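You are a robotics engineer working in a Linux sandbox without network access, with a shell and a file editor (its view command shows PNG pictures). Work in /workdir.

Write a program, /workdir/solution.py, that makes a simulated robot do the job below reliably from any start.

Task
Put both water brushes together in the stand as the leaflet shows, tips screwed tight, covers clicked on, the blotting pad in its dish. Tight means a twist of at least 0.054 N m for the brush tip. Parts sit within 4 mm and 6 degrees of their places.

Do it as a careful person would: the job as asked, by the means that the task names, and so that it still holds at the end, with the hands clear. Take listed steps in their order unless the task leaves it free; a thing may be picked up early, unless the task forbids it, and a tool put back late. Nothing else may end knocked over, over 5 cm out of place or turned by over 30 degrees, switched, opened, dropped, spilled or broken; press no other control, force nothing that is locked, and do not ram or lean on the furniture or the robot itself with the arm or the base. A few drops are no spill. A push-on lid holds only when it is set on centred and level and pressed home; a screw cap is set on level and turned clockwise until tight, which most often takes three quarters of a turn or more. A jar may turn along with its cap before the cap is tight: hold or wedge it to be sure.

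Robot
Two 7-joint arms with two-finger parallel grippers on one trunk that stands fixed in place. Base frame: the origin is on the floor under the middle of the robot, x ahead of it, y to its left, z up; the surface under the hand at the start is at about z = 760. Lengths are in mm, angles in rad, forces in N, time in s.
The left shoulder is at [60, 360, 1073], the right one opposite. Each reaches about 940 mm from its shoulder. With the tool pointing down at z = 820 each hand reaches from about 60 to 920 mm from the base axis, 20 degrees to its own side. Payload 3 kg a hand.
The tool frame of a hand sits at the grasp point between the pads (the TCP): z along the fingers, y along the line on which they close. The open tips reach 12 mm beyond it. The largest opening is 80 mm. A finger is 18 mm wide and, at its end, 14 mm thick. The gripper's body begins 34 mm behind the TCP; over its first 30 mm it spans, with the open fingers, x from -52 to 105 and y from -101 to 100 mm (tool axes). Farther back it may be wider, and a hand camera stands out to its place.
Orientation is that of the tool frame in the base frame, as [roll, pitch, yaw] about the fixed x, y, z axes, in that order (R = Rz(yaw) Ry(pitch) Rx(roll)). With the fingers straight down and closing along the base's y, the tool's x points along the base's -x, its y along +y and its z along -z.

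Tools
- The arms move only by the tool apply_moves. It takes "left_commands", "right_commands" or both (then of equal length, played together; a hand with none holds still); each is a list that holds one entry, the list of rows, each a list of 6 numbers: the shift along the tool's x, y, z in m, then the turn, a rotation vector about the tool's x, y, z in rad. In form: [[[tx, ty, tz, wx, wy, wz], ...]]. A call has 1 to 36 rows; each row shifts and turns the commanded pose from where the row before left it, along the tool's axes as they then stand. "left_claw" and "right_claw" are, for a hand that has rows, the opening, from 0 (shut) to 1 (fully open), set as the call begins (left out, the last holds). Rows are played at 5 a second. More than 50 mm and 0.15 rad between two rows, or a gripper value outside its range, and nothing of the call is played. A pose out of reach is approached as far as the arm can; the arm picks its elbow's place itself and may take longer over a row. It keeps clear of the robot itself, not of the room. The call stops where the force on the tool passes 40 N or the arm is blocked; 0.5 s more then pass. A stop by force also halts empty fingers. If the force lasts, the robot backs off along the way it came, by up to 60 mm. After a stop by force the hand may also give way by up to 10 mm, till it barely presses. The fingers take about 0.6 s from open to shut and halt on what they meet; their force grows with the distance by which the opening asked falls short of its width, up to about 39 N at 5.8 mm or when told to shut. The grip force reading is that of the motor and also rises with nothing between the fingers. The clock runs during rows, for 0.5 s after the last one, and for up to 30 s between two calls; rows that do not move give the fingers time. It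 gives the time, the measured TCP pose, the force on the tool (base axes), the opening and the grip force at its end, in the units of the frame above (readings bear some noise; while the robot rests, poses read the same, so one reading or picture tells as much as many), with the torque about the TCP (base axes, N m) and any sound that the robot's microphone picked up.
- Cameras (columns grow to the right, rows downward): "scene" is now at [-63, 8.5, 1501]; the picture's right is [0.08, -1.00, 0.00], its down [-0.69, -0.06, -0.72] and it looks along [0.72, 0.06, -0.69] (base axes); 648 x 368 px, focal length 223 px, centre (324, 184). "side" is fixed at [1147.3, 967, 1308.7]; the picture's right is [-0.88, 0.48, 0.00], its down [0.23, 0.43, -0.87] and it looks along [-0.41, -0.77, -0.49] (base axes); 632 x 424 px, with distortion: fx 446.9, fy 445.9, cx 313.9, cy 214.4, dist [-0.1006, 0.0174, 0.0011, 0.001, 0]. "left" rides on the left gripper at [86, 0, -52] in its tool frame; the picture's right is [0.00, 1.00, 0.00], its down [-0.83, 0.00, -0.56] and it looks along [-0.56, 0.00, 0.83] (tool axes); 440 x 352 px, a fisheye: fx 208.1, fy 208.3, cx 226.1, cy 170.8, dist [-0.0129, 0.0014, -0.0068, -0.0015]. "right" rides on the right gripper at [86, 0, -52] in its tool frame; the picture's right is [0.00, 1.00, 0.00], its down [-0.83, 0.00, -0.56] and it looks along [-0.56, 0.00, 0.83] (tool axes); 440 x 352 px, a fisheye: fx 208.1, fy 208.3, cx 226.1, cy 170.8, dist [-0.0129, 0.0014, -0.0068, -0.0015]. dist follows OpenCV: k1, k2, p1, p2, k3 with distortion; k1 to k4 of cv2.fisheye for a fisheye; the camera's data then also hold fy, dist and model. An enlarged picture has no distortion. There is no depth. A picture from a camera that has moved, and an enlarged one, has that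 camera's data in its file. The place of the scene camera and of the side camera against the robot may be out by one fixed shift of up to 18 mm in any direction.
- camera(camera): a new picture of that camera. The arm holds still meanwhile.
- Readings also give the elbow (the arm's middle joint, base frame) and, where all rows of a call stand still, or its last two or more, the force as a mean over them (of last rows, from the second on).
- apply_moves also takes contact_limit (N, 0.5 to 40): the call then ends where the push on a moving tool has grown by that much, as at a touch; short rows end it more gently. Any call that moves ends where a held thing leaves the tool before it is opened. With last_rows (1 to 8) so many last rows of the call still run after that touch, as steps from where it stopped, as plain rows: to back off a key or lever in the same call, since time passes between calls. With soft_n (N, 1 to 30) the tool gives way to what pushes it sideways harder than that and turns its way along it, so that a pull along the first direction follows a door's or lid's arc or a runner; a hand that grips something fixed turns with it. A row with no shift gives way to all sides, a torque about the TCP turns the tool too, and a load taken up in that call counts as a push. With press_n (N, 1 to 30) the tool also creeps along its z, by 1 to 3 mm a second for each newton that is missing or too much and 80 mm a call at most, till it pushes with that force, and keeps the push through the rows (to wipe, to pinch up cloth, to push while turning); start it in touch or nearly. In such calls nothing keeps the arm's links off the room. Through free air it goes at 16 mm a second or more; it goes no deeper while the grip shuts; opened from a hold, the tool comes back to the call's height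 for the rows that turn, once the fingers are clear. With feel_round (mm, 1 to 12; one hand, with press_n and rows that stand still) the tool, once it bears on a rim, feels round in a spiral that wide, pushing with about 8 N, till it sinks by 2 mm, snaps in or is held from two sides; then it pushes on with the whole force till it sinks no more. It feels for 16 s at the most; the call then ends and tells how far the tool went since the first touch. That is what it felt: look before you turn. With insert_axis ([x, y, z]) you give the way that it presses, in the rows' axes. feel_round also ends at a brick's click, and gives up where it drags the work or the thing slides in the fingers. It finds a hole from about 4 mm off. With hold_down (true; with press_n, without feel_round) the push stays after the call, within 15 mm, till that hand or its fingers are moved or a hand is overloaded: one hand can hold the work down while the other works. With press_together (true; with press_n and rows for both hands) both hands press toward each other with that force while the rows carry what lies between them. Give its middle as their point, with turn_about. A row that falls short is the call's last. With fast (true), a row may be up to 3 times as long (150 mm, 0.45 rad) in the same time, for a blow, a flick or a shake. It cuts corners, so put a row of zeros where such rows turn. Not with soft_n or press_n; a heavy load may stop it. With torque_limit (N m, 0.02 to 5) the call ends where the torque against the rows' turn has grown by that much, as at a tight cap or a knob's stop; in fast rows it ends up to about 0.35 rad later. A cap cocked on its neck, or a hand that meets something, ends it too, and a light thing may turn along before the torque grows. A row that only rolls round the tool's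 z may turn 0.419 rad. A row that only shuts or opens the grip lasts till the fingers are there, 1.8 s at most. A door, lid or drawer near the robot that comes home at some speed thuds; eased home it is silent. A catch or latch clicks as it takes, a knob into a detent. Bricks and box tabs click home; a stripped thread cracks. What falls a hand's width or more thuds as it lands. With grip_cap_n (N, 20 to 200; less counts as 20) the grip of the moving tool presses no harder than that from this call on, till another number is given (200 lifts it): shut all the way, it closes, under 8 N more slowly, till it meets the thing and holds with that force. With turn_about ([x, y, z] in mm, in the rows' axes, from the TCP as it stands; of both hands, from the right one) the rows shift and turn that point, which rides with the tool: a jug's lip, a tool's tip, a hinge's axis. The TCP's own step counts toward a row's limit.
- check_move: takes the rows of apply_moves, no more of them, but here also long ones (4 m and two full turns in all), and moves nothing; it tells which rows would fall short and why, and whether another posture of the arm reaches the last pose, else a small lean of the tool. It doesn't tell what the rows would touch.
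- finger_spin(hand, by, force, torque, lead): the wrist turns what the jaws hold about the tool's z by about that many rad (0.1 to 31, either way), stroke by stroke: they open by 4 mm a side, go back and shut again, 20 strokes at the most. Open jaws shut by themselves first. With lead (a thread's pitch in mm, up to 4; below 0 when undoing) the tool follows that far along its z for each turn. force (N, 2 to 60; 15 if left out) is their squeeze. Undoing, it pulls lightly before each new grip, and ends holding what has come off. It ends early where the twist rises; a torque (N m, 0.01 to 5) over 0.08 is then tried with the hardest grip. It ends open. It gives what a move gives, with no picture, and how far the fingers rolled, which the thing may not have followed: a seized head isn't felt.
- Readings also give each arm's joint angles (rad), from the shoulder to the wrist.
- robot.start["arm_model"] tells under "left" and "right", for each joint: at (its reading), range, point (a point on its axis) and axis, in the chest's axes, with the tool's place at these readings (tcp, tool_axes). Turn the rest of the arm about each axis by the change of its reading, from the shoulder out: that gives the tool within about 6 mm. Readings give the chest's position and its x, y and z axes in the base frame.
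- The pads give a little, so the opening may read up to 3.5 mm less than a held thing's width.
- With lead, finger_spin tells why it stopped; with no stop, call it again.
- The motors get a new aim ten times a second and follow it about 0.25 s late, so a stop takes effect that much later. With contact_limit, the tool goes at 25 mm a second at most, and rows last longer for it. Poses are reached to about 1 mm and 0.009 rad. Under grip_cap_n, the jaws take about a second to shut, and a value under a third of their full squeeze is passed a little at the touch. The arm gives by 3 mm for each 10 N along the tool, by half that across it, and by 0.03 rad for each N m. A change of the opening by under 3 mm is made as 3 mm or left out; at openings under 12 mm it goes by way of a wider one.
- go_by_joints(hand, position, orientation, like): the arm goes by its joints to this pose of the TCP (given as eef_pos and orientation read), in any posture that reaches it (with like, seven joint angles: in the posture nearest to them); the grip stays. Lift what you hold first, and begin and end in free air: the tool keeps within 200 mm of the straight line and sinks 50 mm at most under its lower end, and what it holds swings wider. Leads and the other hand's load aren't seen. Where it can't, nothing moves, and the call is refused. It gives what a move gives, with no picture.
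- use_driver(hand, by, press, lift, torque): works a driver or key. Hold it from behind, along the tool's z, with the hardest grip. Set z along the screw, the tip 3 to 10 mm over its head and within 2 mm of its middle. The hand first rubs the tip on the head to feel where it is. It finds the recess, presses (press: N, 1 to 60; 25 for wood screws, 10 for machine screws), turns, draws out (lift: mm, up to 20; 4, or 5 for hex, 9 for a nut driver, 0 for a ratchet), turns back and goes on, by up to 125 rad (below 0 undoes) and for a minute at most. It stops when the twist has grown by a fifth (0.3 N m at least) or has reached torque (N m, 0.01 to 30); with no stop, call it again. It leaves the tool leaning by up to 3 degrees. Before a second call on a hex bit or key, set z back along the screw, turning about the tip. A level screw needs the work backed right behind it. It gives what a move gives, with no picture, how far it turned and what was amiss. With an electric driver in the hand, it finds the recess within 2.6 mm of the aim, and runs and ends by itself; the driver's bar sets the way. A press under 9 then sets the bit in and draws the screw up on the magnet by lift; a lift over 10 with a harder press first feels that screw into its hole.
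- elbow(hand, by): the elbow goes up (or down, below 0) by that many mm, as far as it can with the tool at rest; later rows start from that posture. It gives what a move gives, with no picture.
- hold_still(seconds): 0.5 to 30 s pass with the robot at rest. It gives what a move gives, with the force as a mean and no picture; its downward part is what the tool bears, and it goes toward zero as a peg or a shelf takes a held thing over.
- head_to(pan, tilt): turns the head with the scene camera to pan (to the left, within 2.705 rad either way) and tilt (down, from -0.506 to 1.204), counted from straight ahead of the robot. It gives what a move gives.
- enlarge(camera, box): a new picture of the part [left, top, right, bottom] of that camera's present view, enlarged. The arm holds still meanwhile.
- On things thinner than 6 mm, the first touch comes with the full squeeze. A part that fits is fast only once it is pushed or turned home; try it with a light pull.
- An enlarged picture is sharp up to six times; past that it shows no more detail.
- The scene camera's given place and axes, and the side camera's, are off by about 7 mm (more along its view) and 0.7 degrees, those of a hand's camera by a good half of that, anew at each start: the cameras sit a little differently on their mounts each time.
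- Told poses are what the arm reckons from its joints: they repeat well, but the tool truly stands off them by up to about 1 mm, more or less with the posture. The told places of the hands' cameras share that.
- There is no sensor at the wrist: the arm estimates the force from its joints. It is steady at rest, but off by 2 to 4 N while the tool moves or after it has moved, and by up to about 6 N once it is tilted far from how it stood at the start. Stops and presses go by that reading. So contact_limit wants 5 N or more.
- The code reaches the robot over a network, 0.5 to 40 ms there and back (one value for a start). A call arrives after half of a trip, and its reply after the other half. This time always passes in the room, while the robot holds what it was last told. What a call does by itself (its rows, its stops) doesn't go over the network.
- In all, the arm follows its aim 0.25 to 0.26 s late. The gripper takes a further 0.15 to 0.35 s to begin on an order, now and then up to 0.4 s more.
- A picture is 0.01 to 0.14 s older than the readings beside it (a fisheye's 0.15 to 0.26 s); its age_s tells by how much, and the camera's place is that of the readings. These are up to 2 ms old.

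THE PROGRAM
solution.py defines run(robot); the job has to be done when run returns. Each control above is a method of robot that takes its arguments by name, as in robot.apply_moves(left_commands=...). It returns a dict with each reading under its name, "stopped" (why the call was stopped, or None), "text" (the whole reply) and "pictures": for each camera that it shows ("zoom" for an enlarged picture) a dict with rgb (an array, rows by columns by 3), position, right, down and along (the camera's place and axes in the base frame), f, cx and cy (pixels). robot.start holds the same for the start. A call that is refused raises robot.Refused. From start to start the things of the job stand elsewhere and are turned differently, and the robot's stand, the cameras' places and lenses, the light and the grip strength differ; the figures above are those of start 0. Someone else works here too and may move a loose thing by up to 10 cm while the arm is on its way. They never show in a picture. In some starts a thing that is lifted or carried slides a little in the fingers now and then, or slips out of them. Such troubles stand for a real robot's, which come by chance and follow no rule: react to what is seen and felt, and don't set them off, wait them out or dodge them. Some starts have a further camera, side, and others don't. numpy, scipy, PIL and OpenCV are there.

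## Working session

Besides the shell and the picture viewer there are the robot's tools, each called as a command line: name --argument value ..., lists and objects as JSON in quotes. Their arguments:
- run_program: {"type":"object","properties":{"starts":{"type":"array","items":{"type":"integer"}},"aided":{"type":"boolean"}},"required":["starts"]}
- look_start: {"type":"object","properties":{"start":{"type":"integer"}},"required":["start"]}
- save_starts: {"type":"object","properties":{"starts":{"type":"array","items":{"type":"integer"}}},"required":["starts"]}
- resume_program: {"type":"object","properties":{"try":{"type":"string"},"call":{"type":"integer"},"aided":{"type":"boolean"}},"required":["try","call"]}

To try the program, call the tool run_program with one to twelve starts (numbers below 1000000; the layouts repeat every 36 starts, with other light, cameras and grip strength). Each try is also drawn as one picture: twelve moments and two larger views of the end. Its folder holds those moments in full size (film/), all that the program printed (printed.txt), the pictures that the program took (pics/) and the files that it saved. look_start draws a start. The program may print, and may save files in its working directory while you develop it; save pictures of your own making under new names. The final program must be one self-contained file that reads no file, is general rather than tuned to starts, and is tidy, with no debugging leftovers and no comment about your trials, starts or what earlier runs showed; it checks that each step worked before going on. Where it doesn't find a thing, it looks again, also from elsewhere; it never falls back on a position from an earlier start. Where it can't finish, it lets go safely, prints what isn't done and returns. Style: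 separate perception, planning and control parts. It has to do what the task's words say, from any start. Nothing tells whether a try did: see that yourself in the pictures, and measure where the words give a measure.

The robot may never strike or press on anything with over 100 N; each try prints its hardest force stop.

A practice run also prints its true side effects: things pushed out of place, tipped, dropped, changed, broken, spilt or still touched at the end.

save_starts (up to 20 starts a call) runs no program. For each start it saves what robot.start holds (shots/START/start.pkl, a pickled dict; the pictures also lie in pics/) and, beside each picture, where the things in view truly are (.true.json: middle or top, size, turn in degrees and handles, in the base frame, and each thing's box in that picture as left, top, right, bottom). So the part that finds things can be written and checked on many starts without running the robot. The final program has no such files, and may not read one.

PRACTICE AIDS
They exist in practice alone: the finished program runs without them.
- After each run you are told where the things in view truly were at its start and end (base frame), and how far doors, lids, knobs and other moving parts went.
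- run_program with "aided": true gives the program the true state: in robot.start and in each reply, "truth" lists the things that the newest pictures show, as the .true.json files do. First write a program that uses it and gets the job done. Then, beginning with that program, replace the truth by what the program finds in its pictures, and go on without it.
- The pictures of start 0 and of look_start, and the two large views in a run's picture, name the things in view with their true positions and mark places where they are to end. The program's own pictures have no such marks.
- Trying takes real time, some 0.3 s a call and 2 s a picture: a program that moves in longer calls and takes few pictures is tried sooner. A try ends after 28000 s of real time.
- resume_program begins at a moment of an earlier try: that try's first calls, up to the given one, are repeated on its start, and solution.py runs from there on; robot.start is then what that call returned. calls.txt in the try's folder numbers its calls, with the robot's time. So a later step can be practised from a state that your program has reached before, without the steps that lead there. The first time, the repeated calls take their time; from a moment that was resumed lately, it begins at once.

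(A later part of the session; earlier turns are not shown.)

```bash
cd /workdir && cat dev/src/d_planning.py
```

```text
# ======================================================================================
# Planning
# ======================================================================================

class Chain:
    """The kinematics of one arm, for many postures at once."""

    JOINT_MARGIN = 0.08
    LEAST_ELBOW_BEND = 0.6

    def __init__(self, model, chest, plate_side):
        """The forearm ends in a plate beside the wrist; plate_side is its sign along the sixth axis."""
        self.plate_side = plate_side
        self.reference, self.limits = np.array(model['at']), np.array(model['range'])
        self.points = transform(chest, model['point'])
        self.axes = unit(model['axis']) @ chest[:3, :3].T
        tool_axes = Rotation.from_matrix(np.array(model['tool_axes']).T).as_matrix()
        self.tool = chest @ pose(model['tcp'], tool_axes)
        self.cross = np.array([np.cross(np.eye(3), axis) for axis in self.axes])
        self.shoulder = self.points[0]

    def forward(self, joints):
        """The tool poses, and a point on and the axis of each joint."""
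        change = np.atleast_2d(joints) - self.reference
        count = len(change)
        rotation, shift = np.tile(np.eye(3), (count, 1, 1)), np.zeros((count, 3))
        points, directions = np.empty((count, 7, 3)), np.empty((count, 7, 3))
        sine, versine = np.sin(change)[..., None, None], 1 - np.cos(change)[..., None, None]
        for k, cross in enumerate(self.cross):
            points[:, k], directions[:, k] = rotation @ self.points[k] + shift, rotation @ self.axes[k]
            rotation = rotation @ (np.eye(3) + sine[:, k] * cross + versine[:, k] * (cross @ cross))
            shift = points[:, k] - rotation @ self.points[k]
        link = np.tile(np.eye(4), (count, 1, 1))
        link[:, :3, :3], link[:, :3, 3] = rotation, shift
        return link @ self.tool, points, directions

    def solve(self, goal, seeds, steps=40):
        """Postures for a tool pose, one from each seed, and which of them reach it."""
        low, high = self.limits[:, 0] + self.JOINT_MARGIN, self.limits[:, 1] - self.JOINT_MARGIN
        low[3] = self.LEAST_ELBOW_BEND
        joints = np.clip(np.atleast_2d(seeds), low, high)
        for _ in range(steps):
            tool, points, directions = self.forward(joints)
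            error = np.hstack([(goal[:3, 3] - tool[:, :3, 3]) / 300,
                               turn_vector(goal[:3, :3] @ tool[:, :3, :3].transpose(0, 2, 1))])
            size = np.linalg.norm(error, axis=1)
            if size.max() < 1e-3:
                break
            columns = np.concatenate([np.cross(directions, tool[:, None, :3, 3] - points) / 300, directions], axis=2)
            damping = (1e-4 + 0.02 * size ** 2)[:, None, None] * np.eye(6)
            for _ in range(2):
                normal = columns.transpose(0, 2, 1) @ columns + damping
                step = (columns @ np.linalg.solve(normal, error[..., None]))[..., 0]
                columns[((joints <= low) & (step < 0)) | ((joints >= high) & (step > 0))] = 0
            step *= 0.5 / np.maximum(0.5, np.abs(step).max(axis=1, keepdims=True))
            joints = np.clip(joints + step, low, high)
        return joints, size < 2e-3

    def may_reach(self, tools):
        """A quick test that rules out tool poses which are too far away."""
        return np.linalg.norm(tools[..., :3, 3] - 207 * tools[..., :3, 2] - self.shoulder, axis=-1) < 812

    def strain(self, joints):
        """How awkward postures are: near the joints' ends, stretched, or with the elbow low."""
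        room = np.minimum(joints - self.limits[:, 0], self.limits[:, 1] - joints)
        elbow = self.forward(joints)[1][:, 3]
        return (12 * np.maximum(0, 0.45 - room) ** 2 / 0.45).sum(axis=1) + \
            4 * np.maximum(0, 0.8 - joints[:, 3]) + np.maximum(0, 1200 - elbow[:, 2]) / 70

    def spheres(self, joints):
        """Balls round the links of one posture: their middles and radii."""
        tool, points, directions = (values[0] for values in self.forward(joints))
        elbow, wrist = points[3], points[5]
        forearm, plate = directions[4] * np.sign(directions[4] @ (elbow - wrist)), directions[5] * self.plate_side
        balls = [(self.shoulder + share * (elbow - self.shoulder), 75) for share in (0.5, 1)]
        forearm_balls = ((310, 0, 70), (255, 0, 66), (200, 15, 66), (140, 55, 56), (75, 78, 52), (0, 72, 58),
                         (0, 0, 60), (0, -16, 56))
        balls += [(wrist + forearm * along + plate * aside, radius) for along, aside, radius in forearm_balls]
        balls += [(transform(tool, (0, 0, depth)), 52) for depth in (-135, -175, -215, -250)]
        balls += [((wrist + transform(tool, (0, 0, depth))) / 2 - 10 * plate, 51) for depth in (-185, -235)]
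        balls += [(transform(tool, (0, side, -133)), 28) for side in (-66, 66)]
        middles, radii = zip(*balls)
        return np.array(middles), np.array(radii)


class Planner:
    """Finds postures and ways for one arm among boxes."""

    HAND_MARGIN = 3.0
    SWING_MARGINS = (20.0, 12.0)
    JOINT_WEIGHTS = np.array([1, 1, 1, 0.8, 0.5, 0.5, 0.25])

    def __init__(self, chain):
        self.chain = chain
        self.rest = np.array([-0.45, -0.35, 0.0, 2.2, 0.0, 1.0, -0.8])
        self.ready = np.array([0.35, -0.1, 0.0, 2.05, 0.0, 1.15, -0.8])
        random = np.random.default_rng(0)
        spread = np.array([0.4, 0.3, 0.7, 0.4, 1.5, 0.8, 1.7])
        self.seeds = np.array([0.5, 0.5, 0.0, 1.6, 0.0, 1.1, -0.8]) + spread * random.uniform(-1.3, 1.3, (22, 7))

    @staticmethod
    def gap(points, boxes, radii=0.0):
        """The least distance from points, or from balls round them, to boxes."""
        if not boxes:
            return 40.0
        middle = points.mean(axis=0)
        extent = np.linalg.norm(points - middle, axis=1).max() + np.max(radii)
        stack = Box.stack(boxes)
        near = stack.distance(middle[None])[:, 0] < extent + 40
        stack = Box(stack.frame[near], stack.half[near], stack.rounding[near])
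        return (stack.distance(points) - radii).min(initial=40.0)

    def hand_gap(self, tool, opening, boxes):
        return min(self.gap(transform(tool, finger_points(opening)), boxes),
                   self.gap(transform(tool, HAND_POINTS), boxes) - self.HAND_MARGIN)

    def arm_gap(self, joints, boxes):
        middles, radii = self.chain.spheres(joints)
        return self.gap(middles, boxes, radii)

    def postures(self, goal, boxes, current):
        """The clear postures for a tool pose, best first, each with its cost."""
        if not self.chain.may_reach(goal):
            return []
        joints, reached = self.chain.solve(goal, np.vstack([current, self.seeds]))
        joints = joints[reached]
        if not len(joints):
            return []
        costs = self.chain.strain(joints) + 0.5 * np.abs(joints - current) @ self.JOINT_WEIGHTS
        found = []
        for k in np.argsort(costs):
            if len(found) < 5 and all(np.abs(joints[k] - other).max() > 0.25 for _, other in found):
                gap = self.arm_gap(joints[k], boxes)
                if gap > 0:
                    found.append((costs[k] + max(0, 25 - gap) / 15, joints[k]))
        return sorted(found, key=lambda entry: entry[0])

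    def follow(self, joints, goals, boxes):
        """The posture after straight moves through poses, or None if the arm cannot make them."""
        for goal in goals:
            start = self.chain.forward(joints)[0][0]
            distance, angle = difference(start, goal)
            count = max(1, math.ceil(max(distance / 45, angle / 0.3)))
            for k in range(1, count + 1):
                (following,), (reached,) = self.chain.solve(between(start, goal, k / count), joints, 15)
                if not reached or np.abs(following - joints).max() > 0.7 or self.arm_gap(following, boxes) < 0:
                    return None
                joints = following
        return joints

    def entry(self, stations, boxes, current):
        """The postures at the first of some poses from which straight moves lead through the rest."""
        return [(cost + self.chain.strain(last[None])[0], joints)
                for cost, joints in self.postures(stations[0], boxes, current)[:3]
                if (last := self.follow(joints, stations[1:], boxes)) is not None]

    def posture_gap(self, joints, tool, opening, load, boxes):
        carried = 40.0 if load is None else self.gap(transform(tool, load), boxes)
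        return min(self.hand_gap(tool, opening, boxes), self.arm_gap(joints, boxes), carried)

    def swing_is_clear(self, start, end, opening, load, boxes, margin):
        """Whether an even move of all joints stays clear of the boxes, by less near its ends."""
        travel = np.abs(end - start).max()
        shares = np.linspace(0, 1, 6 + int(travel * 9))
        path = start + shares[:, None] * (end - start)
        tools = self.chain.forward(path)[0]

        def gap(k):
            return self.posture_gap(path[k], tools[k], opening, load, boxes)

        margins = np.minimum(min(0, gap(0)) + 60 * travel * shares, min(0, gap(-1)) + 60 * travel * (1 - shares))
        return all(gap(k) >= min(margin, margins[k]) for k in range(1, len(shares) - 1))

    def steps(self, stops):
        """Postures along a route, so close together near the bench that the arm has to keep to it."""
        for start, end in zip(stops, stops[1:]):
            path = np.linspace(start, end, 61)
            hands = np.array([transform(tool, HAND_CORNERS) for tool in self.chain.forward(path)[0]])
            stride = np.interp(hands[1:, :, 2].min(axis=1) - TABLE_HEIGHT, (200, 330), (1.0, 2.2))
            shifts = np.linalg.norm(np.diff(hands, axis=0), axis=2).max(axis=1)
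            progress = np.cumsum([0, *(np.maximum(shifts / 130, np.abs(end - start).max() / 60 / 0.36) / stride)])
            marks = np.linspace(0, progress[-1], max(1, math.ceil(progress[-1])) + 1)[1:-1]
            yield from (start + share * (end - start) for share in np.interp(marks, progress, np.linspace(0, 1, 61)))
            yield end

    def vias(self, start, end, opening, load, boxes):
        """Free postures above the ends of a route, also to the right of them, and in between."""
        near_ends = (70, 0), (150, 0), (260, 0), (25, 45), (80, 70), (170, 90), (280, 110)
        middles = (start + end) / 2, self.ready, (start + self.ready) / 2, (end + self.ready) / 2
        for joints, (height, aside) in [*itertools.product((start, end), near_ends),
                                        *itertools.product(middles, ((0, 0), (90, 0), (180, 0)))]:
            tool = self.chain.forward(joints)[0][0]
            inward = unit((self.chain.shoulder - tool[:3, 3]) * (1, 1, 0))
            goal = shifted(tool, (Z + 0.2 * inward) * height - Y * aside)
            (via,), (reached,) = self.chain.solve(goal, joints)
            if reached and self.posture_gap(via, goal, opening, load, boxes) > 12:
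                yield via

    def route(self, start, end, opening, load, boxes, direct=True):
        """The postures to swing through from start to end, or None; unless direct, by way of another."""
        if direct and self.swing_is_clear(start, end, opening, load, boxes, self.SWING_MARGINS[0]):
            return [end]
        stops = np.array([start, end, *self.vias(start, end, opening, load, boxes)])
        lengths = np.abs(stops[:, None] - stops) @ self.JOINT_WEIGHTS + 0.8
        lengths[0, 1] = lengths[1, 0] = np.inf
        for margin in self.SWING_MARGINS:
            way = shortest_way(lengths, lambda first, second: self.swing_is_clear(
                stops[first], stops[second], opening, load, boxes, margin))
            if way:
                return list(stops[way[1:]])
        return None


def shortest_way(lengths, passable):
    """The shortest way from node 0 to node 1 of a graph, or None; only the edges that matter are tested."""
    lengths, passable = lengths.copy(), functools.cache(passable)
    while True:
        totals, following = dijkstra(lengths, indices=1, return_predecessors=True)
        if np.isinf(totals[0]):
            return None
        way = [0]
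        while way[-1] != 1:
            way.append(following[way[-1]])
        blocked = next((edge for edge in zip(way, way[1:]) if not passable(*edge)), None)
        if blocked is None:
            return way
        lengths[blocked] = lengths[blocked[::-1]] = np.inf


def viewing_poses(mount, target, direction, distance):
    """Tool poses from which the hand's camera sees a target along a direction, clear of the fingers."""
    ray = unit((0, -math.tan(12 * DEG), 1))
    in_camera = axes(ray, X)
    for roll in np.arange(0, 360, 30) * DEG:
        rotation = axes(direction, X + 0.01 * Y) @ turn(Z * roll) @ in_camera.T
        yield pose(target - unit(direction) * distance, rotation) @ inverse(mount)


class Relief:
    """The heights of the tops of boxes round a place, for something that comes straight down."""

    def __init__(self, boxes, middle, reach, step, margin):
        self.low, self.step = middle[:2] - reach, step
        ground = plane_grid(np.eye(4), self.low, self.low + 2 * reach, step)
        heights = np.zeros(ground.shape[:2], np.float32)
        for box in boxes:
            cells = (transform(box.frame, corners(-box.half, box.half))[:, :2] - self.low) / step
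            window = tuple(slice(max(0, int(low)), max(0, int(high) + 2))
                           for low, high in zip(cells.min(axis=0), cells.max(axis=0)))
            enter, leave = box.passage(ground[window], Z)
            heights[window] = np.maximum(heights[window], np.where(enter < leave, leave, 0))
        size = 2 * round(margin / step) + 1
        self.heights = cv2.dilate(heights, cv2.getStructuringElement(cv2.MORPH_ELLIPSE, (size, size)))

    def clearance(self, tools, points):
        """For each tool pose, the least height over the relief of points in the tool's frame."""
        points = placed(tools, points)
        cells = np.clip((points[..., :2] - self.low) / self.step + 0.5, 0, len(self.heights) - 1).astype(int)
        return (points[..., 2] - self.heights[cells[..., 0], cells[..., 1]]).min(axis=1)


class Leeway:
    """Tests many poses of the hand at once against the boxes round a place."""

    def __init__(self, boxes, middle, reach):
        low = [box for box in boxes if not box.overhangs]
        self.roofs = [box for box in boxes if box.overhangs and box.distance(middle) < reach + 130]
        self.snug, self.roomy = Relief(low, middle, reach, 0.5, 1.0), Relief(low, middle, reach, 1.0, 3.0)
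        self.under_hand = Relief(low, middle, reach + 90, 2.0, 4.0)

    def fingers_clear(self, tools, openings, points=FINGER_POINTS, roomy=False):
        finger, relief = points + openings[:, None, None] * Y / 2, self.roomy if roomy else self.snug
        return np.all([relief.clearance(tools, finger * (1, side, 1)) > 0.3 for side in (-1, 1)], axis=0)
< truncated lines 274-299 >
...ndarray
    costs: np.ndarray
    families: np.ndarray

    def __getitem__(self, chosen):
        return Candidates(*(column[chosen] for column in vars(self).values()))

    def __add__(self, other):
        other.families += self.families.max() + 1
        return Candidates(*map(np.concatenate, zip(vars(self).values(), vars(other).values())))

    def within_reach(self, chains):
        return self[np.any([chain.may_reach(self.tools) for chain in chains], axis=0)]

    def best(self, part, hand_gaps, seen):
        """The best grasp of each family not yet seen in which the hand has room, best first."""
        costs = self.costs + np.maximum(0, 12 - hand_gaps) / 4
        for k in np.argsort(costs):
            if hand_gaps[k] > Planner.HAND_MARGIN and self.families[k] not in seen:
                seen.add(self.families[k])
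                offset = inverse(self.tools[k]) @ part.frame
                yield Grasp(offset, self.openings[k], self.widths[k], self.bites[k], costs[k])


def upright_frame(part):
    """A rod's pose, turned about its axis so that x points up; for a barrel, as nearly as its sides allow."""
    frame = part.frame
    if part.shape.round:
        return pose(frame[:3, 3], axes(frame[:3, 2], Z))
    return max((frame @ pose(rotation=turn(Z * k * math.pi / 2)) for k in range(4)), key=lambda turned: turned[2, 0])


SURE_BITE, LEAST_BITE = 2.4, 0.5


def bite_on(offsets, rotations):
    """For each turn of the tool, how far the fingers' faces reach past the best of some points."""
    local = offsets @ rotations
    return np.minimum(9 - np.abs(local[..., 0]), FINGER_REACH - local[..., 2]).max(axis=1)


def shallowness(bites):
    return np.maximum(0, 6.5 - bites) ** 2 / 5 + 4 * np.maximum(0, SURE_BITE - bites)


@dataclass
class Grip:
    """A stretch of a rod that the fingers may take: its width, its ends, and the places on it to aim at."""
    width: float
    first: float
    last: float
    stations: tuple


SEATING_GRIPS = {'barrel': Grip(17, 10, 80, (50, 44, 56)), 'tip': Grip(16, 2, 16, (10, 8, 13)),
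                 'cover': Grip(15, 2, 44, (26, 31, 21, 36))}
SHIFTING_GRIPS = {'barrel': Grip(17, 10, 80, (44, 34, 54)), 'tip': Grip(16, 2, 16, (10, 5, 15, 0, 19, 22, -3)),
                  'cover': Grip(15, 2, 44, (24, 15, 33, 6, 42))}


def rod_grasps(part, for_seating):
    """Grasps across a lying rod.

    For seating, the camera is on the side of the rod's top and the hand leans that way, so that it
    points a little down when the rod stands. Any other grasp will do to shift the rod.
    """
    frame, grip = upright_frame(part), (SEATING_GRIPS if for_seating else SHIFTING_GRIPS)[part.kind]
    width = 13 if part.shape is BARREL and abs(frame[:3, 0] @ part.frame[:3, 0]) < 0.5 else grip.width
    if for_seating:
        rolls, skews = ((0, -8, 8), (0, -9, 9, -18, 18)) if part.shape.round else ((0,), (0,))
        choices = (14, 7, 21, 0, 28, -7), rolls, skews, (0,), grip.stations, (10, 8, 6.5, 5, 3.7, 2.5), (5, 2.5)
    else:
        skews = (0, -16, 16, -32, 32) if part.shape.round else (0,)
        choices = (range(-56, 57, 7), (0, -6, 6, -13, 13, -21, 21), skews, (0, 180), grip.stations,
                   (8, 5, 3.3, 2.2, 1.4, 0.8), (5, 2))
    lean, roll, skew, flip, station, reach, room = combinations(*choices)
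    rotations = turns(X, skew * DEG) @ turns(Z, roll * DEG) @ turns(Y, -lean * DEG) @ axes(-X, Z) @ turns(Z, flip * DEG)
    depth = FINGER_REACH - reach + np.maximum(0, 6.5 - reach) * 1.5 * np.tan(np.abs(lean) * DEG)
    places = np.outer(station, Z) - rotations[:, :, 2] * depth[:, None]
    flanks = unit(rotations[:, :, 1] * (1, 1, 0)) * width / 2
    heights = np.outer(np.linspace(grip.first, grip.last, 15), Z)
    bites = np.min([bite_on(heights + (side * flanks - places)[:, None], rotations) for side in (-1, 1)], axis=0)
    if for_seating:
        bites = np.minimum(bites, FINGER_REACH - depth)
    openings = width / np.cos(skew * DEG) + 18 * np.abs(np.tan(skew * DEG)) + 2 * room
    costs = (np.abs(lean - 12 * for_seating) / 12 + np.abs(roll) / 8 + np.abs(skew) / 9
             + np.abs(station - grip.stations[0]) / 8 + (5 - room) / 2.5 + shallowness(bites) - reach / 100)
    families = np.arange(len(costs)) // (len(choices[-1]) * len(choices[-2]))
    found = Candidates(frame @ poses(places, rotations), openings, np.full(len(costs), width), bites, costs, families)
    return found[bites >= (SURE_BITE if for_seating else LEAST_BITE)]


def end_grasps(part):
    """Grasps of a lying cover by its two ends, to shift it."""
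    lean, flip, aside, depth = combinations(range(-42, 43, 7), (-90, 90), (0, -4, 4, -8, 8), (4, 6, 8, 10, 12))
    rotations = turns(Z, lean * DEG) @ axes(-X, Z) @ turns(Z, flip * DEG)
    places = part.shape.middle + np.outer(aside, Y) - rotations[:, :, 2] * depth[:, None]
    costs = 1 + np.abs(lean) / 15 + np.abs(aside) / 3 + depth / 2
    widths = np.full(len(costs), part.shape.length)
    return Candidates(upright_frame(part) @ poses(places, rotations), widths + 8, widths, FINGER_REACH + 3 - depth,
                      costs, np.arange(len(costs)) // 5)


def pad_grasps(part):
    """Grasps of the pad by two sides that leave the fingers above the dish's rim."""
    twins = np.array(symmetries(PAD))
    twin, lean, room = combinations(range(len(twins)), (0, -12, 12, -25, 25, -45, 45), (7, 3))
    rotations = turns(Y, lean * DEG) @ axes(-Z, X)
    lowest = FINGER_REACH * np.cos(lean * DEG) + 9 * np.abs(np.sin(lean * DEG))
    places = np.outer(12.5 + lowest, Z) - np.outer(rotations[:, 0, 2] * 6, X)
    widths = np.full(len(twin), 40.0)
    return Candidates(part.frame @ twins[twin] @ poses(places, rotations), widths + 2 * room, widths, widths / 4,
                      np.abs(lean) / 12 + (7 - room) / 3, np.arange(len(twin)) // 2)


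def candidate_grasps(part, for_seating):
    """The grasps of a part from above, best first."""
    found = pad_grasps(part) if part.shape is PAD else rod_grasps(part, for_seating)
    if part.shape is COVER and not for_seating:
        found = found + end_grasps(part)
    found = found[found.tools[:, 2, 2] < -0.5]
    return found[np.argsort(found.costs, kind='stable')]


def clear_grasps(part, boxes, for_seating, chains):
    """The grasps of a part within some arms' reach in which the hand touches nothing else, about best first."""
    leeway, seen = Leeway(boxes, part.hub, 90), set()
    candidates = candidate_grasps(part, for_seating).within_reach(chains)
    ends = corners((-9, 0, FINGER_REACH), (9, 14, FINGER_REACH))[::2]
    for first in range(0, len(candidates.costs), 3000):
        batch = candidates[first:first + 3000]
        for points, share in itertools.product((ends, FINGER_POINTS), (1, 0.5, 0)):
            openings = share * batch.openings + (1 - share) * batch.widths
            batch = batch[leeway.fingers_clear(batch.tools, openings, points)]
        batch.costs += 1.5 * ~leeway.fingers_clear(batch.tools, batch.openings, roomy=True)
        yield from batch.best(part, leeway.hand_gaps(batch.tools), seen)


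def alike(first, second):
    """Whether the fingers stand about the same way in two tool poses."""
    agreement = np.abs((first[:3, 1:3] * second[:3, 1:3]).sum(axis=0))
    return difference(first, second)[0] < 5 and agreement.min() > math.cos(10 * DEG)


SHOVE_RUN_UP = 6.0


def shove_ways(part, board, boxes):
    """The free ways along which a lying rod can be pushed by a blunt end: the end, the way, and the rod's pose then."""
    ends = [(0.0, 1)] + [(part.shape.length, -1)] * (part.shape is COVER)
    floor = part.hub[2] - 7
    walls = [box for box in boxes if transform(box.frame, corners(-box.half, box.half))[:, 2].max() > floor + 2]
    for (height, sign), swerve, length in itertools.product(ends, range(-24, 25, 6), (12, 20, 30, 45, 63, 95, 125)):
        end = transform(part.frame, Z * height)
        way = length * level(heading_of(sign * part.frame[:3, 2]) + swerve * DEG)
        frame = pose(end + way, turn(Z * swerve * DEG)) @ pose(-end) @ part.frame
        path = np.linspace(part.hub, transform(frame, part.shape.middle), 20)
        on_table = transform(inverse(board) @ frame, part.shape.hub)[0] > TABLE_EDGE + 34
        if on_table and Planner.gap(path, walls) > 4:
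            yield end, way, frame


def clear_shoves(part, end, way, leeway, chains):
    """The poses in which the back of a finger can push a rod's end along a way, as grasps, best first."""
    lean, pitch, flip, opening, aside, height = combinations(
        range(-42, 43, 7), (0, -10, 10), (-90, 90), (0, FULL_OPENING), (0, -4, 4, -8, 8), (-5, -2, 0))
    rotations = turns(Z, lean * DEG) @ turns(Y, pitch * DEG) @ axes(-X, Z) @ turns(Z, flip * DEG)
    edges = np.outer(np.sign(rotations[:, 2, 1]) * (opening / 2 + 14), Y) + Z * FINGER_REACH
    aims = np.column_stack([height + 9 * np.abs(np.sin(lean * DEG)), aside, np.full(len(lean), -SHOVE_RUN_UP)])
    places = aims - (rotations @ edges[..., None])[..., 0]
    bites = bite_on(-(places + Z * SHOVE_RUN_UP)[:, None], rotations)
    costs = np.abs(lean) / 20 + np.abs(pitch) / 8 + np.maximum(0, 3 - bites) + opening / 80
    tools = pose(end, axes(way, Z)) @ poses(places, rotations)
    batch = Candidates(tools, opening, opening, bites, costs, np.arange(len(costs)) // 15)
    batch = batch[bites > -3].within_reach(chains)
    shifts = [pose(way * share) for share in np.linspace(0, 1, 2 + int(np.linalg.norm(way) / 12))]
    for shift in shifts:
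        batch = batch[leeway.fingers_clear(shift @ batch.tools, batch.openings)]
    return batch.best(part, np.min([leeway.hand_gaps(shift @ batch.tools) for shift in shifts], axis=0), set())


HOVER = 45.0


def way_in(planner, tool, grasp, part, boxes):
    """The shifts from a grasp's pose by which the hand comes to it, or None.

    It comes straight down, or else from the right where something hangs over the place.
    """
    load = transform(grasp.offset, part.shape.skin())

    def clear(way, among, margin=0):
        path = np.vstack([np.linspace(start, end, 2 + int(np.linalg.norm(end - start) / 10))
                          for start, end in zip(way, way[1:])])
        return all(planner.hand_gap(shifted(tool, shift), grasp.opening, among) > margin
                   and planner.gap(transform(shifted(tool, shift), load), among) > 2 for shift in path)

    roofs = [box for box in boxes if box.overhangs]
    if clear([Z * 10, Z * (HOVER + 60)], roofs):
        return [Z * HOVER]
    for lift, aside in itertools.product((24, 34), (60, 90, 120, 150)):
        way = [Z * (HOVER + 10) - Y * aside, Z * lift - Y * aside, Z * lift]
        if clear([Z * 10, way[-1]], roofs) and clear([way[0] + Z * 80, way[0]], roofs, 15) and clear(way, boxes):
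            return way
    return None


def centred(offset, shape, width):
    """A part's pose in the tool frame once the fingers have squared it up between them."""
    axis = offset[:3, 2]
    if shape is PAD or width == shape.length:
        normal = max((sign * column for column in offset[:3, :3].T for sign in (-1, 1)), key=lambda v: v[1])
        pivot, correction = transform(offset, shape.middle), np.cross(normal, Y)
    else:
        pivot = offset[:3, 3] - axis * (axis @ offset[:3, 3])
        correction = np.cross(axis, unit(axis * (1, 0, 1)))
    angle = math.asin(min(1.0, np.linalg.norm(correction)))
    squared = nudged(np.eye(4), [0, -pivot[1], 0, *(correction / np.sinc(angle / math.pi))], pivot) @ offset
    if shape is BARREL:
        roll = math.remainder(math.atan2(squared[1, 1], squared[1, 0]), math.pi / 2)
        squared = squared @ pose(rotation=turn(Z * roll))
    return squared


def nearest_twin(frame, reference, shape):
    """Of the poses that look the same as a pose, the one nearest to a reference."""
    if shape.round:
        return pose(frame[:3, 3], axes(frame[:3, 2], reference[:3, 0]))
    return min((frame @ symmetry for symmetry in symmetries(shape)), key=lambda twin: difference(twin, reference)[1])


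# How far above its seat a part first meets something.
ENTRY = {'pad': 10.0, 'barrel': SEAT_DEPTH, 'tip': 4.5, 'cover': 40.0}


def seating_stations(tool, part):
    """Tool poses for a look at the seat, for the way on from there, for a look at the part, and for the seat."""
    above = shifted(tool, Z * (ENTRY[part.kind] + 22))
    if part.shape is PAD:
        away, rise = -30 * unit(tool[:3, 0] * (1, 1, 0)), 16
    else:
        back = -unit(tool[:3, 2] * (1, 1, 0))
        away = 90 * back + 36 * np.sign(HOLES[part.colour]) * np.cross(back, Z)
        rise = -32 if part.shape is COVER else 16
    return [shifted(above, away + Z * rise), shifted(above, away + Z * max(rise, 0)), above, tool]


def seatings(planner, part, offset, width, stand, boxes, current, spare=0.0):
    """The ways to bring a held part into its seat, best first: cost, symmetry and first posture."""
    options = []
    for symmetry in symmetries(part.shape):
        tool = seat_of(part, stand) @ symmetry @ inverse(offset)
        astray = 0 if part.shape is PAD else angle_between(tool[:3, 2] * (1, 1, 0), stand[:3, 0])
        if astray < 100 * DEG and tool[2, 2] < 0.2:
            gap = planner.hand_gap(tool, width + 10, boxes)
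            if gap > spare:
                options.append((3 * astray + max(0, 4 - gap) / 3, symmetry, tool))
    found = []
    for cost, symmetry, tool in sorted(options, key=lambda option: option[0])[:4]:
        found += [(cost + effort, symmetry, joints)
                  for effort, joints in planner.entry(seating_stations(tool, part), boxes, current)]
    return sorted(found, key=lambda option: option[0])


def resting_places(part, board, boxes):
    """Free poses in which to lay a part, on the board's front or on the table to its right, best first."""
    laid = Part(part.shape, part.colour, lying(part.shape, np.zeros(3), 0))
    usual = inverse(candidate_grasps(laid, True).tools[0]) @ laid.frame
    tall = [box for box in boxes if box.frame[2, 3] > board[2, 3] - STAND_TO_BOARD]
    spots = [*itertools.product((-88, -72, -96, -104), range(-210, 130, 12), [-STAND_TO_BOARD]),
             *itertools.product((-110, -70, -30), (-305,), [-STAND_TO_TABLE])]
    places = []
    for spot, heading in itertools.product(spots, np.arange(0, 360, 30) * DEG):
        local = lying(part.shape, np.array(spot), heading)
        frame, skin = board @ local, transform(local, part.shape.skin())
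        overhang = np.max((-120, -245) - skin[:, :2]) * (spot[2] == -STAND_TO_BOARD)
        gap = Planner.gap(transform(board, skin), tall)
        if gap > 8 and overhang < (30 if part.shape is BARREL else 4):
            cramped = Planner.gap(transform(frame @ inverse(usual), HAND_POINTS), tall) < 8
            places.append((1.5 * abs(heading - math.pi) + max(0, 30 - gap) / 6 + abs(frame[1, 3]) / 80
                           + abs(spot[0] + 88) / 30 + 10 * cramped, frame))
    return [frame for _, frame in sorted(places, key=lambda place: place[0])]
```

```bash
cd /workdir && ls runs/040_start49; grep -n -B14 -A14 "STOP" runs/040_start49/trace.txt | cut -c1-260 | head -90
```

```text
calls.txt
film.png
printed.txt
solution.py
trace.txt
35-[244 296s]  spot missing []
36-[263 322s]  fit measure_lying orange tip [749.26  27.12 768.59] hd 126 tilt 89.0 sup 0.88 cov 0.97 d [-0.08  0.74  0.87] [ 6.1  10.97 -0.1 ]  true [-0.26  0.88 -0.59] yaw 38.0 tilt 89
37-[263 322s]  fit measure_lying orange tip [764.31   2.76 764.23] hd -66 tilt 107.9 sup 0.37 cov 0.87 d [ 0.07 -1.41  2.57] [-5.28 -7.91 -0.03]  true [-15.31  25.24   3.77] yaw 38.0 tilt 89
38-[263 322s] TAKE orange tip shift left bite 1.4 off [10.6  -0.07 10.  ] toolz [-1.    0.01 -0.  ] open 26 cost 10.7/12.3 way [ 0.  0. 45.]
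39-[273 336s]  fit last_look orange tip [749.14  27.25 768.87] hd 126 tilt 89.3 sup 0.91 cov 0.97 d [ 0.33 -0.04  0.19] [-0.09 -0.27 -0.  ]  true [-0.14  0.75 -0.87] yaw 38.0 tilt 89
40-[277 344s] close_on left orange tip w 14.8 F 38.7 dz -0.6 
41-[286 361s] lay_down  
42-[294 372s]  stand [679.7    3.44 800.1 ] -0.16 sup 1.00
43-[294 372s]  spot missing []
44-[294 372s]  spot missing []
45-[314 399s]  fit measure_lying blue tip [747.89  57.3  767.96] hd 130 tilt 88.8 sup 0.90 cov 0.83 d [-1.98  0.55  0.75] [ 2.4  11.22  0.  ]  true [0.11 0.7  0.04] yaw 39.0 tilt 89
46-[314 399s]  fit measure_lying blue tip [768.72  37.33 766.78] hd -37 tilt 95.4 sup 0.32 cov 0.76 d [-1.26 -0.85  2.96] [15.82  4.26  0.26]  true [-20.72  20.67   1.22] yaw 39.0 tilt 89
47-[314 399s] TAKE blue tip shift left bite 2.2 off [10.51 -0.72  1.09] toolz [-0.99  0.07 -0.1 ] open 40 cost 12.1/13.3 way [ 0.  0. 45.]
48-[319 406s]  fit last_look blue tip [747.65  57.74 767.88] hd 130 tilt 88.3 sup 0.89 cov 0.80 d [-0.2   0.06  0.49] [-0.16  0.51 -0.  ]  true [0.35 0.26 0.12] yaw 39.0 tilt 89
49:[323 413s] STOP apply_moves stopped in row 1 (left hand): the force on the tool passed its limit at 65 N (the readings are from after the stop); the commanded pose is now the mea
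50-[323 413s] close_on left blue tip w 14.4 F 39.2 dz -0.3 
51-[334 433s] lay_down  
52-[343 442s]  stand [679.45   3.04 800.1 ] -0.39 sup 0.99
53-[343 442s]  spot missing []
54-[343 442s]  spot missing []
55-[361 466s]  fit measure_lying blue tip [573.91 -62.35 771.15] hd -157 tilt 102.9 sup 0.91 cov 0.92 d [-0.75 -0.12  0.06] [ 0.26 -2.87  0.  ]  true [ 0.09  0.35 -0.15] yaw 132.0 tilt 103
56-[361 466s]  fit measure_lying blue tip [602.29 -53.47 772.93] hd 12 tilt 89.2 sup 0.40 cov 0.84 d [-1.27  0.37  4.54] [-11.01  10.65  -0.13]  true [-28.29  -8.53  -1.93] yaw 132.0 tilt 103
57-[384 496s]  fit measure_lying orange tip [582.32  11.51 771.67] hd 150 tilt 99.3 sup 0.98 cov 0.99 d [-0.91  1.    0.44] [-0.29  0.71 -0.  ]  true [0.68 0.49 0.33] yaw 46.0 tilt 99
58-[384 496s]  fit measure_lying orange tip [606.58  -5.94 772.12] hd -42 tilt 92.3 sup 0.29 cov 0.88 d [-1.38 -0.77  4.23] [-11.95   7.51  -0.11]  true [-23.58  17.94  -0.12] yaw 46.0 tilt 99
59-[393 508s]  stand [679.44   3.03 800.1 ] -0.38 sup 0.99
60-[393 508s]  spot missing []
61-[393 508s]  spot missing []
62-[411 531s]  fit measure_lying orange tip [582.13  11.38 771.95] hd 150 tilt 99.1 sup 0.94 cov 0.98 d [-0.8   0.76  0.33] [-0.32  0.9   0.  ]  true [0.87 0.62 0.05] yaw 46.0 tilt 99
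63-[411 531s]  fit measure_lying orange tip [605.94  -6.29 772.67] hd -43 tilt 94.1 sup 0.28 cov 0.87 d [-0.57 -0.39  3.97] [-13.15   5.73   0.11]  true [-22.94  18.29  -0.67] yaw 46.0 tilt 99
--
115-[645 834s]  fit look_in_hand blue tip [677.01  29.7  919.59] hd 160 tilt 1.1 sup 0.80 cov 0.68 d [0.57 0.19 0.17] [ 0.27  1.25 -0.  ]  true [ 0.99  0.3  -0.59] yaw -146.0 tilt 1
116-[651 843s] lower True left [0.23 0.43 0.4 ] F [-2.7 -1.5  1. ] q [ 0.59  0.71  0.13  1.86 -2.32  1.06 -0.47] 
117-[653 847s] let_go blue tip  
118-[655 848s]  stand [679.77   3.73 800.1 ] 0.06 sup 0.93
119-[655 848s]  fit misplaced blue tip [679.99  28.   892.3 ] hd -87 tilt 0.6 sup 0.95 cov 0.85 d [ 0.25 -0.73 -0.8 ] [ 0.57  0.03 -0.  ]  true [-0.99  2.    0.7 ] yaw -146.0 tilt 0
120-[655 848s] misplaced left [] 
121-[664 862s] reach_over right q [ 0.55  0.7   0.02  1.36 -0.01  1.09 -1.01] 
122-[666 863s]  fit see_seated blue tip [678.86  30.61 892.26] hd 82 tilt 0.5 sup 0.89 cov 0.54 d [-0.65  0.81 -0.84] [-0.45  0.07  0.  ]  true [ 0.14 -0.61  0.74] yaw -146.0 tilt 0
123-[672 900s] spin (6.283, False) [678.3  29.7 889.7] F [ 0.3 -2.5  0.2] q7 -0.929 
124-[672 900s] spin  
125-[674 931s] spin (6.283, False) [678.6  29.5 888.9] F [ 0.5 -1.5  0.4] q7 -0.897 
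126-[674 931s] spin  
127-[676 962s] spin (6.283, False) [680.1  29.2 888.3] F [ 0.5 -0.5  0.8] q7 -0.887 
128-[676 962s] spin  
129:[678 992s] STOP finger_spin the twist at the wrist rose to the torque asked for
130-[678 992s] spin (3.403, True) [679.6  29.7 887.8] F [ 0.4 -2.3  0.6] q7 -0.319 
131-[679 992s] spin [([680.0, 29.0, 821.0], 84.0), ([679.0, -21.0, 821.0], 90.0), ([680.0, -24.0, 783.0], -90.0)] 
132:[681 1012s] STOP finger_spin the twist at the wrist rose to the torque asked for
133-[681 1012s] spin (2.374, True) [679.8  29.  887.7] F [-0.9 -2.  -0.9] q7 0.469 
134-[682 1012s] spin [([680.0, 29.0, 821.0], 84.0), ([679.0, -21.0, 821.0], 90.0), ([680.0, -24.0, 783.0], -90.0)] 
135:[684 1028s] STOP finger_spin the twist at the wrist rose to the torque asked for
136-[684 1028s] spin (0.035, True) [680.   29.4 887.5] F [-0.2 -3.1  1. ] q7 -0.653 
137-[685 1028s] spin [([680.0, 29.0, 821.0], 84.0), ([679.0, -21.0, 821.0], 90.0), ([680.0, -24.0, 783.0], -90.0)] 
138-[691 1038s] screw blue tip [([680.0, 29.0, 821.0], 93.0), ([679.0, -21.0, 821.0], 90.0), ([680.0, -24.0, 783.0], -90.0)] 
139-[698 1046s]  stand [679.4    2.84 800.1 ] -0.63 sup 1.00
140-[698 1046s]  spot missing []
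141-[698 1046s]  spot missing []
142-[717 1072s]  fit measure_lying orange tip [582.23  11.43 772.14] hd 150 tilt 99.3 sup 0.95 cov 0.98 d [-1.42  0.86  0.73] [-0.1   0.71 -0.  ]  true [ 0.77  0.57 -0.14] yaw 45.0 tilt 100
143-[717 1072s]  fit measure_lying orange tip [605.93  -6.21 772.94] hd -43 tilt 94.2 sup 0.27 cov 0.87 d [-1.25 -0.33  3.67] [-12.79   5.63   0.23]  true [-22.93  18.21  -0.94] yaw 45.0 tilt 100
144-[717 1072s] TAKE orange tip fetch left bite 6.5 off [5.46 0.   8.67] toolz [-0.99 -0.   -0.12] open 26 cost 0.6/1.5 way [ 0.  0. 45.]
145-[730 1088s]  fit last_look orange tip [582.34  11.45 772.25] hd 150 tilt 100.0 sup 0.89 cov 0.98 d [ 0.25  0.09 -0.1 ] [ 0.09 -0.69 -0.  ]  true [ 0.66  0.55 -0.25] yaw 45.0 tilt 100
146-[734 1095s] close_on left orange tip w 14.8 F 38.9 dz -0.0 
147-[746 1112s] post_watcher right [ 676.  -133.6 1025.4] q [ 0.12  0.32  0.09  1.87  0.88  0.96 -1.32] 
148-[749 1114s]  fit measure_seat orange barrel [679.25 -20.54 821.6 ] hd -175 tilt 0.2 sup 0.78 cov 0.97 d [-0.32 -0.25  0.  ] [ 0.01 -0.21  1.76]  true [-0.25 -0.46 -0.6 ] yaw 90.0 tilt 0
149-[751 1115s]  fit measure_seat orange barrel [678.66 -20.84 821.6 ] hd 1 tilt 0.2 sup 0.95 cov 0.93 d [-0.61 -0.53 -0.  ] [-0.01  0.18 -2.95]  true [ 0.34 -0.16 -0.6 ] yaw 90.0 tilt 0
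150-[757 1120s]  fit look_in_hand orange tip [679.07 -20.85 919.05] hd -173 tilt 1.9 sup 0.76 cov 0.82 d [-0.61  0.14 -0.58] [-0.11  1.83  0.01]  true [-0.07 -0.15 -0.05] yaw -38.0 tilt 2
151-[763 1129s] lower True left [ 0.22 -0.12 -0.43] F [-3.6 -2.9 -0.7] q [ 0.57  0.7   0.13  1.88 -2.35  1.04 -0.46] 
152-[765 1134s] let_go orange tip  
153-[767 1135s]  stand [678.71   3.93 800.1 ] -0.21 sup 1.00
154-[767 1135s]  fit misplaced orange tip [678.62 -20.77 893.17] hd -6 tilt 0.6 sup 0.98 cov 0.94 d [0.01 0.3  0.07] [0.06 0.58 0.  ]  true [ 0.38  0.77 -0.17] yaw -38.0 tilt 0
155-[767 1135s] misplaced right [] 
156-[781 1157s] reach_over right q [ 0.46  0.61  0.04  1.52 -0.03  1.01 -1.06] 
157-[783 1158s]  fit see_seated orange tip [678.86 -19.86 893.23] hd 77 tilt 0.2 sup 0.89 cov 0.88 d [-0.57  0.4   0.13] [-0.21  0.05 -0.  ]  true [ 0.14 -0.14 -0.23] yaw -38.0 tilt 0
158-[789 1188s] spin (6.283, False) [678.9 -21.2 889.7] F [ 0.3 -1.   0.7] q7 1.927 
159-[789 1188s] spin  
160-[791 1227s] spin (6.283, False) [678.5 -20.2 889. ] F [ 0.6 -2.6  0.8] q7 -0.733 
161-[791 1227s] spin  
162-[793 1250s] spin (6.283, False) [680.1 -20.8 887.7] F [-0.4 -2.6  0.2] q7 1.852 
163-[793 1250s] spin  
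164:[795 1274s] STOP finger_spin the twist at the wrist rose to the torque asked for
165-[795 1274s] spin (2.007, True) [679.9 -21.  887.9] F [ 0.8 -1.8  1. ] q7 -0.066 
166-[796 1274s] spin [([680.0, 29.0, 821.0], 93.0), ([680.0, -21.0, 821.0], 84.0), ([680.0, -24.0, 783.0], -90.0)] 
167:[798 1303s] STOP finger_spin the twist at the wrist rose to the torque asked for
168-[798 1303s] spin (2.531, True) [679.5 -20.1 887.6] F [ 0.6 -3.   0. ] q7 1.065 
169-[799 1303s] spin [([680.0, 29.0, 821.0], 93.0), ([680.0, -21.0, 821.0], 84.0), ([680.0, -24.0, 783.0], -90.0)] 
170:[801 1322s] STOP finger_spin the twist at the wrist rose to the torque asked for
171-[801 1322s] spin (0.576, True) [679.8 -19.6 887.7] F [-0.3 -2.1  0.3] q7 -0.321 
172-[802 1322s] spin [([680.0, 29.0, 821.0], 93.0), ([680.0, -20.0, 821.0], 85.0), ([680.0, -24.0, 783.0], -90.0)] 
173:[804 1343s] STOP finger_spin the twist at the wrist rose to the torque asked for
174-[804 1343s] spin (2.478, True) [679.1 -19.3 887.5] F [ 0.5 -2.7  0.5] q7 1.068 
```

```bash
cd /workdir && grep -h "close_on" runs/035_*/trace.txt runs/040_*/trace.txt | awk '{print $4,$5,$6,$8,$10,$12}' | sort | awk '{print $3, $4, $5, $6}' | sort | uniq -c | sort -k2,2 -k3,3n | awk '{printf "%s:%s/%s/%s  ", $2,$3,$4,$5} END{print ""}' | fold -w 220 | head -30
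```

```text
barrel:16.0/40.3/0.6  barrel:16.0/45.1/0.3  barrel:16.0/45.4/0.5  barrel:16.1/29.1/0.8  barrel:16.1/36.9/-0.1  barrel:16.1/37.1/0.5  barrel:16.1/40.7/1.0  barrel:16.1/40.9/0.2  barrel:16.2/28.1/0.7  barrel:16.2/28.5/0.1 
 barrel:16.2/29.1/0.0  barrel:16.2/29.1/0.9  barrel:16.2/29.2/0.5  barrel:16.2/30.7/0.8  barrel:16.2/30.9/-0.2  barrel:16.2/38.7/0.9  barrel:16.2/38.8/0.2  barrel:16.2/39.1/0.7  barrel:16.2/39.5/0.4  barrel:16.2/44.6/0.3
  barrel:16.2/45.1/-0.2  barrel:16.3/26.9/0.6  barrel:16.3/27.5/0.3  barrel:16.3/27.9/1.3  barrel:16.3/28.3/0.6  barrel:16.3/30.0/0.3  barrel:16.3/30.3/0.9  barrel:16.3/30.7/0.4  barrel:16.3/31.1/0.6  barrel:16.3/32.0/1.
1  barrel:16.3/32.5/0.2  barrel:16.3/38.6/0.5  barrel:16.3/39.6/0.9  barrel:16.3/41.0/-0.3  barrel:16.3/41.7/0.8  barrel:16.4/27.8/1.1  barrel:16.4/28.0/0.6  barrel:16.4/28.1/0.7  barrel:16.4/28.3/0.0  barrel:16.4/28.3/0
.9  barrel:16.4/29.4/0.6  barrel:16.4/37.7/0.8  barrel:16.4/38.1/0.0  barrel:16.4/38.1/0.1  barrel:16.4/38.3/0.5  barrel:16.4/40.1/-0.2  barrel:16.4/40.3/0.7  barrel:16.5/25.9/0.5  barrel:16.5/26.2/0.0  barrel:17.0/27.1/
0.7  cover:13.4/45.2/0.2  cover:13.6/36.8/0.7  cover:13.7/29.0/-0.8  cover:13.8/40.8/0.6  cover:13.8/41.3/0.6  cover:13.8/45.0/0.3  cover:13.9/26.2/0.0  cover:13.9/30.3/0.5  cover:13.9/30.7/-0.2  cover:13.9/39.2/0.1  cov
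er:13.9/39.3/-0.4  cover:13.9/40.7/-0.6  cover:13.9/41.3/0.2  cover:13.9/45.3/0.3  cover:14.0/27.6/-0.1  cover:14.0/28.0/0.3  cover:14.0/28.1/1.3  cover:14.0/28.3/0.9  cover:14.0/28.4/0.5  cover:14.0/28.6/0.6  cover:14.0
/28.6/0.8  cover:14.0/30.6/0.7  cover:14.0/31.1/0.6  cover:14.0/36.6/0.8  cover:14.0/37.0/0.3  cover:14.0/37.4/-0.1  cover:14.0/38.0/0.9  cover:14.0/38.2/0.6  cover:14.0/38.9/-0.3  cover:14.0/39.0/0.5  cover:14.0/39.0/0.
6  cover:14.0/39.3/-0.0  cover:14.0/39.8/1.0  cover:14.0/40.2/0.4  cover:14.0/40.4/-0.0  cover:14.1/26.6/0.2  cover:14.1/27.6/0.1  cover:14.1/27.8/0.2  cover:14.1/28.0/0.5  cover:14.1/29.2/0.6  cover:14.1/30.8/0.3  cover
:14.1/31.0/-0.0  cover:14.1/31.4/0.5  cover:14.1/32.0/0.7  cover:14.1/39.6/-0.4  cover:14.2/25.6/0.8  cover:14.2/25.7/0.7  cover:14.3/28.9/0.4  cover:14.3/29.1/0.6  cover:15.2/40.2/0.4  cover:47.3/40.7/0.6  cover:47.5/30
.8/0.1  pad:39.1/24.4/0.5  pad:39.2/22.0/0.1  pad:39.2/22.2/0.5  pad:39.2/22.4/-0.1  pad:39.2/22.4/0.2  pad:39.2/22.5/-0.2  pad:39.2/23.8/0.2  pad:39.2/25.2/0.2  pad:39.2/27.3/0.1  pad:39.2/24.3/0.2  pad:39.3/22.3/0.0  p
ad:39.3/23.5/-0.2  pad:39.3/23.6/0.9  pad:39.3/25.8/0.3  pad:39.4/22.1/-0.0  pad:39.4/22.6/-0.0  pad:39.4/22.9/-0.4  pad:39.4/23.0/-0.4  pad:39.4/23.4/0.8  pad:39.4/23.5/0.3  pad:39.4/23.5/0.6  pad:39.4/24.0/0.7  pad:39.
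4/25.0/-0.0  pad:39.8/22.6/0.4  tip:14.0/39.8/1.9  tip:14.4/31.7/-1.0  tip:14.4/39.2/-0.3  tip:14.6/31.2/0.1  tip:14.6/45.0/-0.4  tip:14.7/41.3/-0.3  tip:14.8/26.9/-0.1  tip:14.8/27.9/-0.1  tip:14.8/28.0/-1.4  tip:14.8/2
8.8/-0.6  tip:14.8/37.6/0.3  tip:14.8/37.7/0.2  tip:14.8/38.3/-2.1  tip:14.8/38.5/-0.3  tip:14.8/38.6/0.4  tip:14.8/38.7/-0.1  tip:14.8/38.7/-0.6  tip:14.8/38.9/-0.0  tip:14.8/38.9/-0.6  tip:14.8/39.7/0.7  tip:14.8/39.8/
0.8  tip:15.0/29.6/0.1  tip:15.0/30.2/0.1  tip:15.0/30.9/0.6  tip:15.0/31.2/0.2  tip:15.0/36.6/-0.9  tip:15.0/36.6/0.5  tip:15.0/36.9/1.4  tip:15.0/38.9/0.5  tip:15.0/39.3/0.2  tip:15.0/40.0/0.3  tip:15.0/40.6/0.4  tip:1
5.0/41.1/0.2  tip:15.0/45.5/0.6  tip:15.1/29.0/-0.3  tip:15.1/29.0/0.7  tip:15.1/30.8/0.1  tip:15.1/39.4/0.7  tip:15.1/40.2/0.3  tip:15.1/40.8/0.1  tip:15.1/44.5/0.3  tip:15.2/25.3/0.6  tip:15.2/26.2/0.1  tip:15.2/26.3/0
.2  tip:15.2/27.0/0.0  tip:15.2/27.1/-0.0  tip:15.2/27.4/1.0  tip:15.2/28.0/0.5  tip:15.2/28.1/1.2  tip:15.2/28.2/0.1  tip:15.2/28.3/0.4  tip:15.2/28.5/0.9  tip:15.2/28.8/0.2  tip:15.2/31.4/-0.2  tip:15.2/32.1/-0.2  tip:
15.2/40.1/0.1  tip:15.2/40.3/0.8  tip:15.2/27.6/0.1  tip:15.3/28.8/0.2  tip:15.3/29.0/-0.1  tip:15.3/30.5/-0.1  tip:15.4/31.1/0.3  
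```

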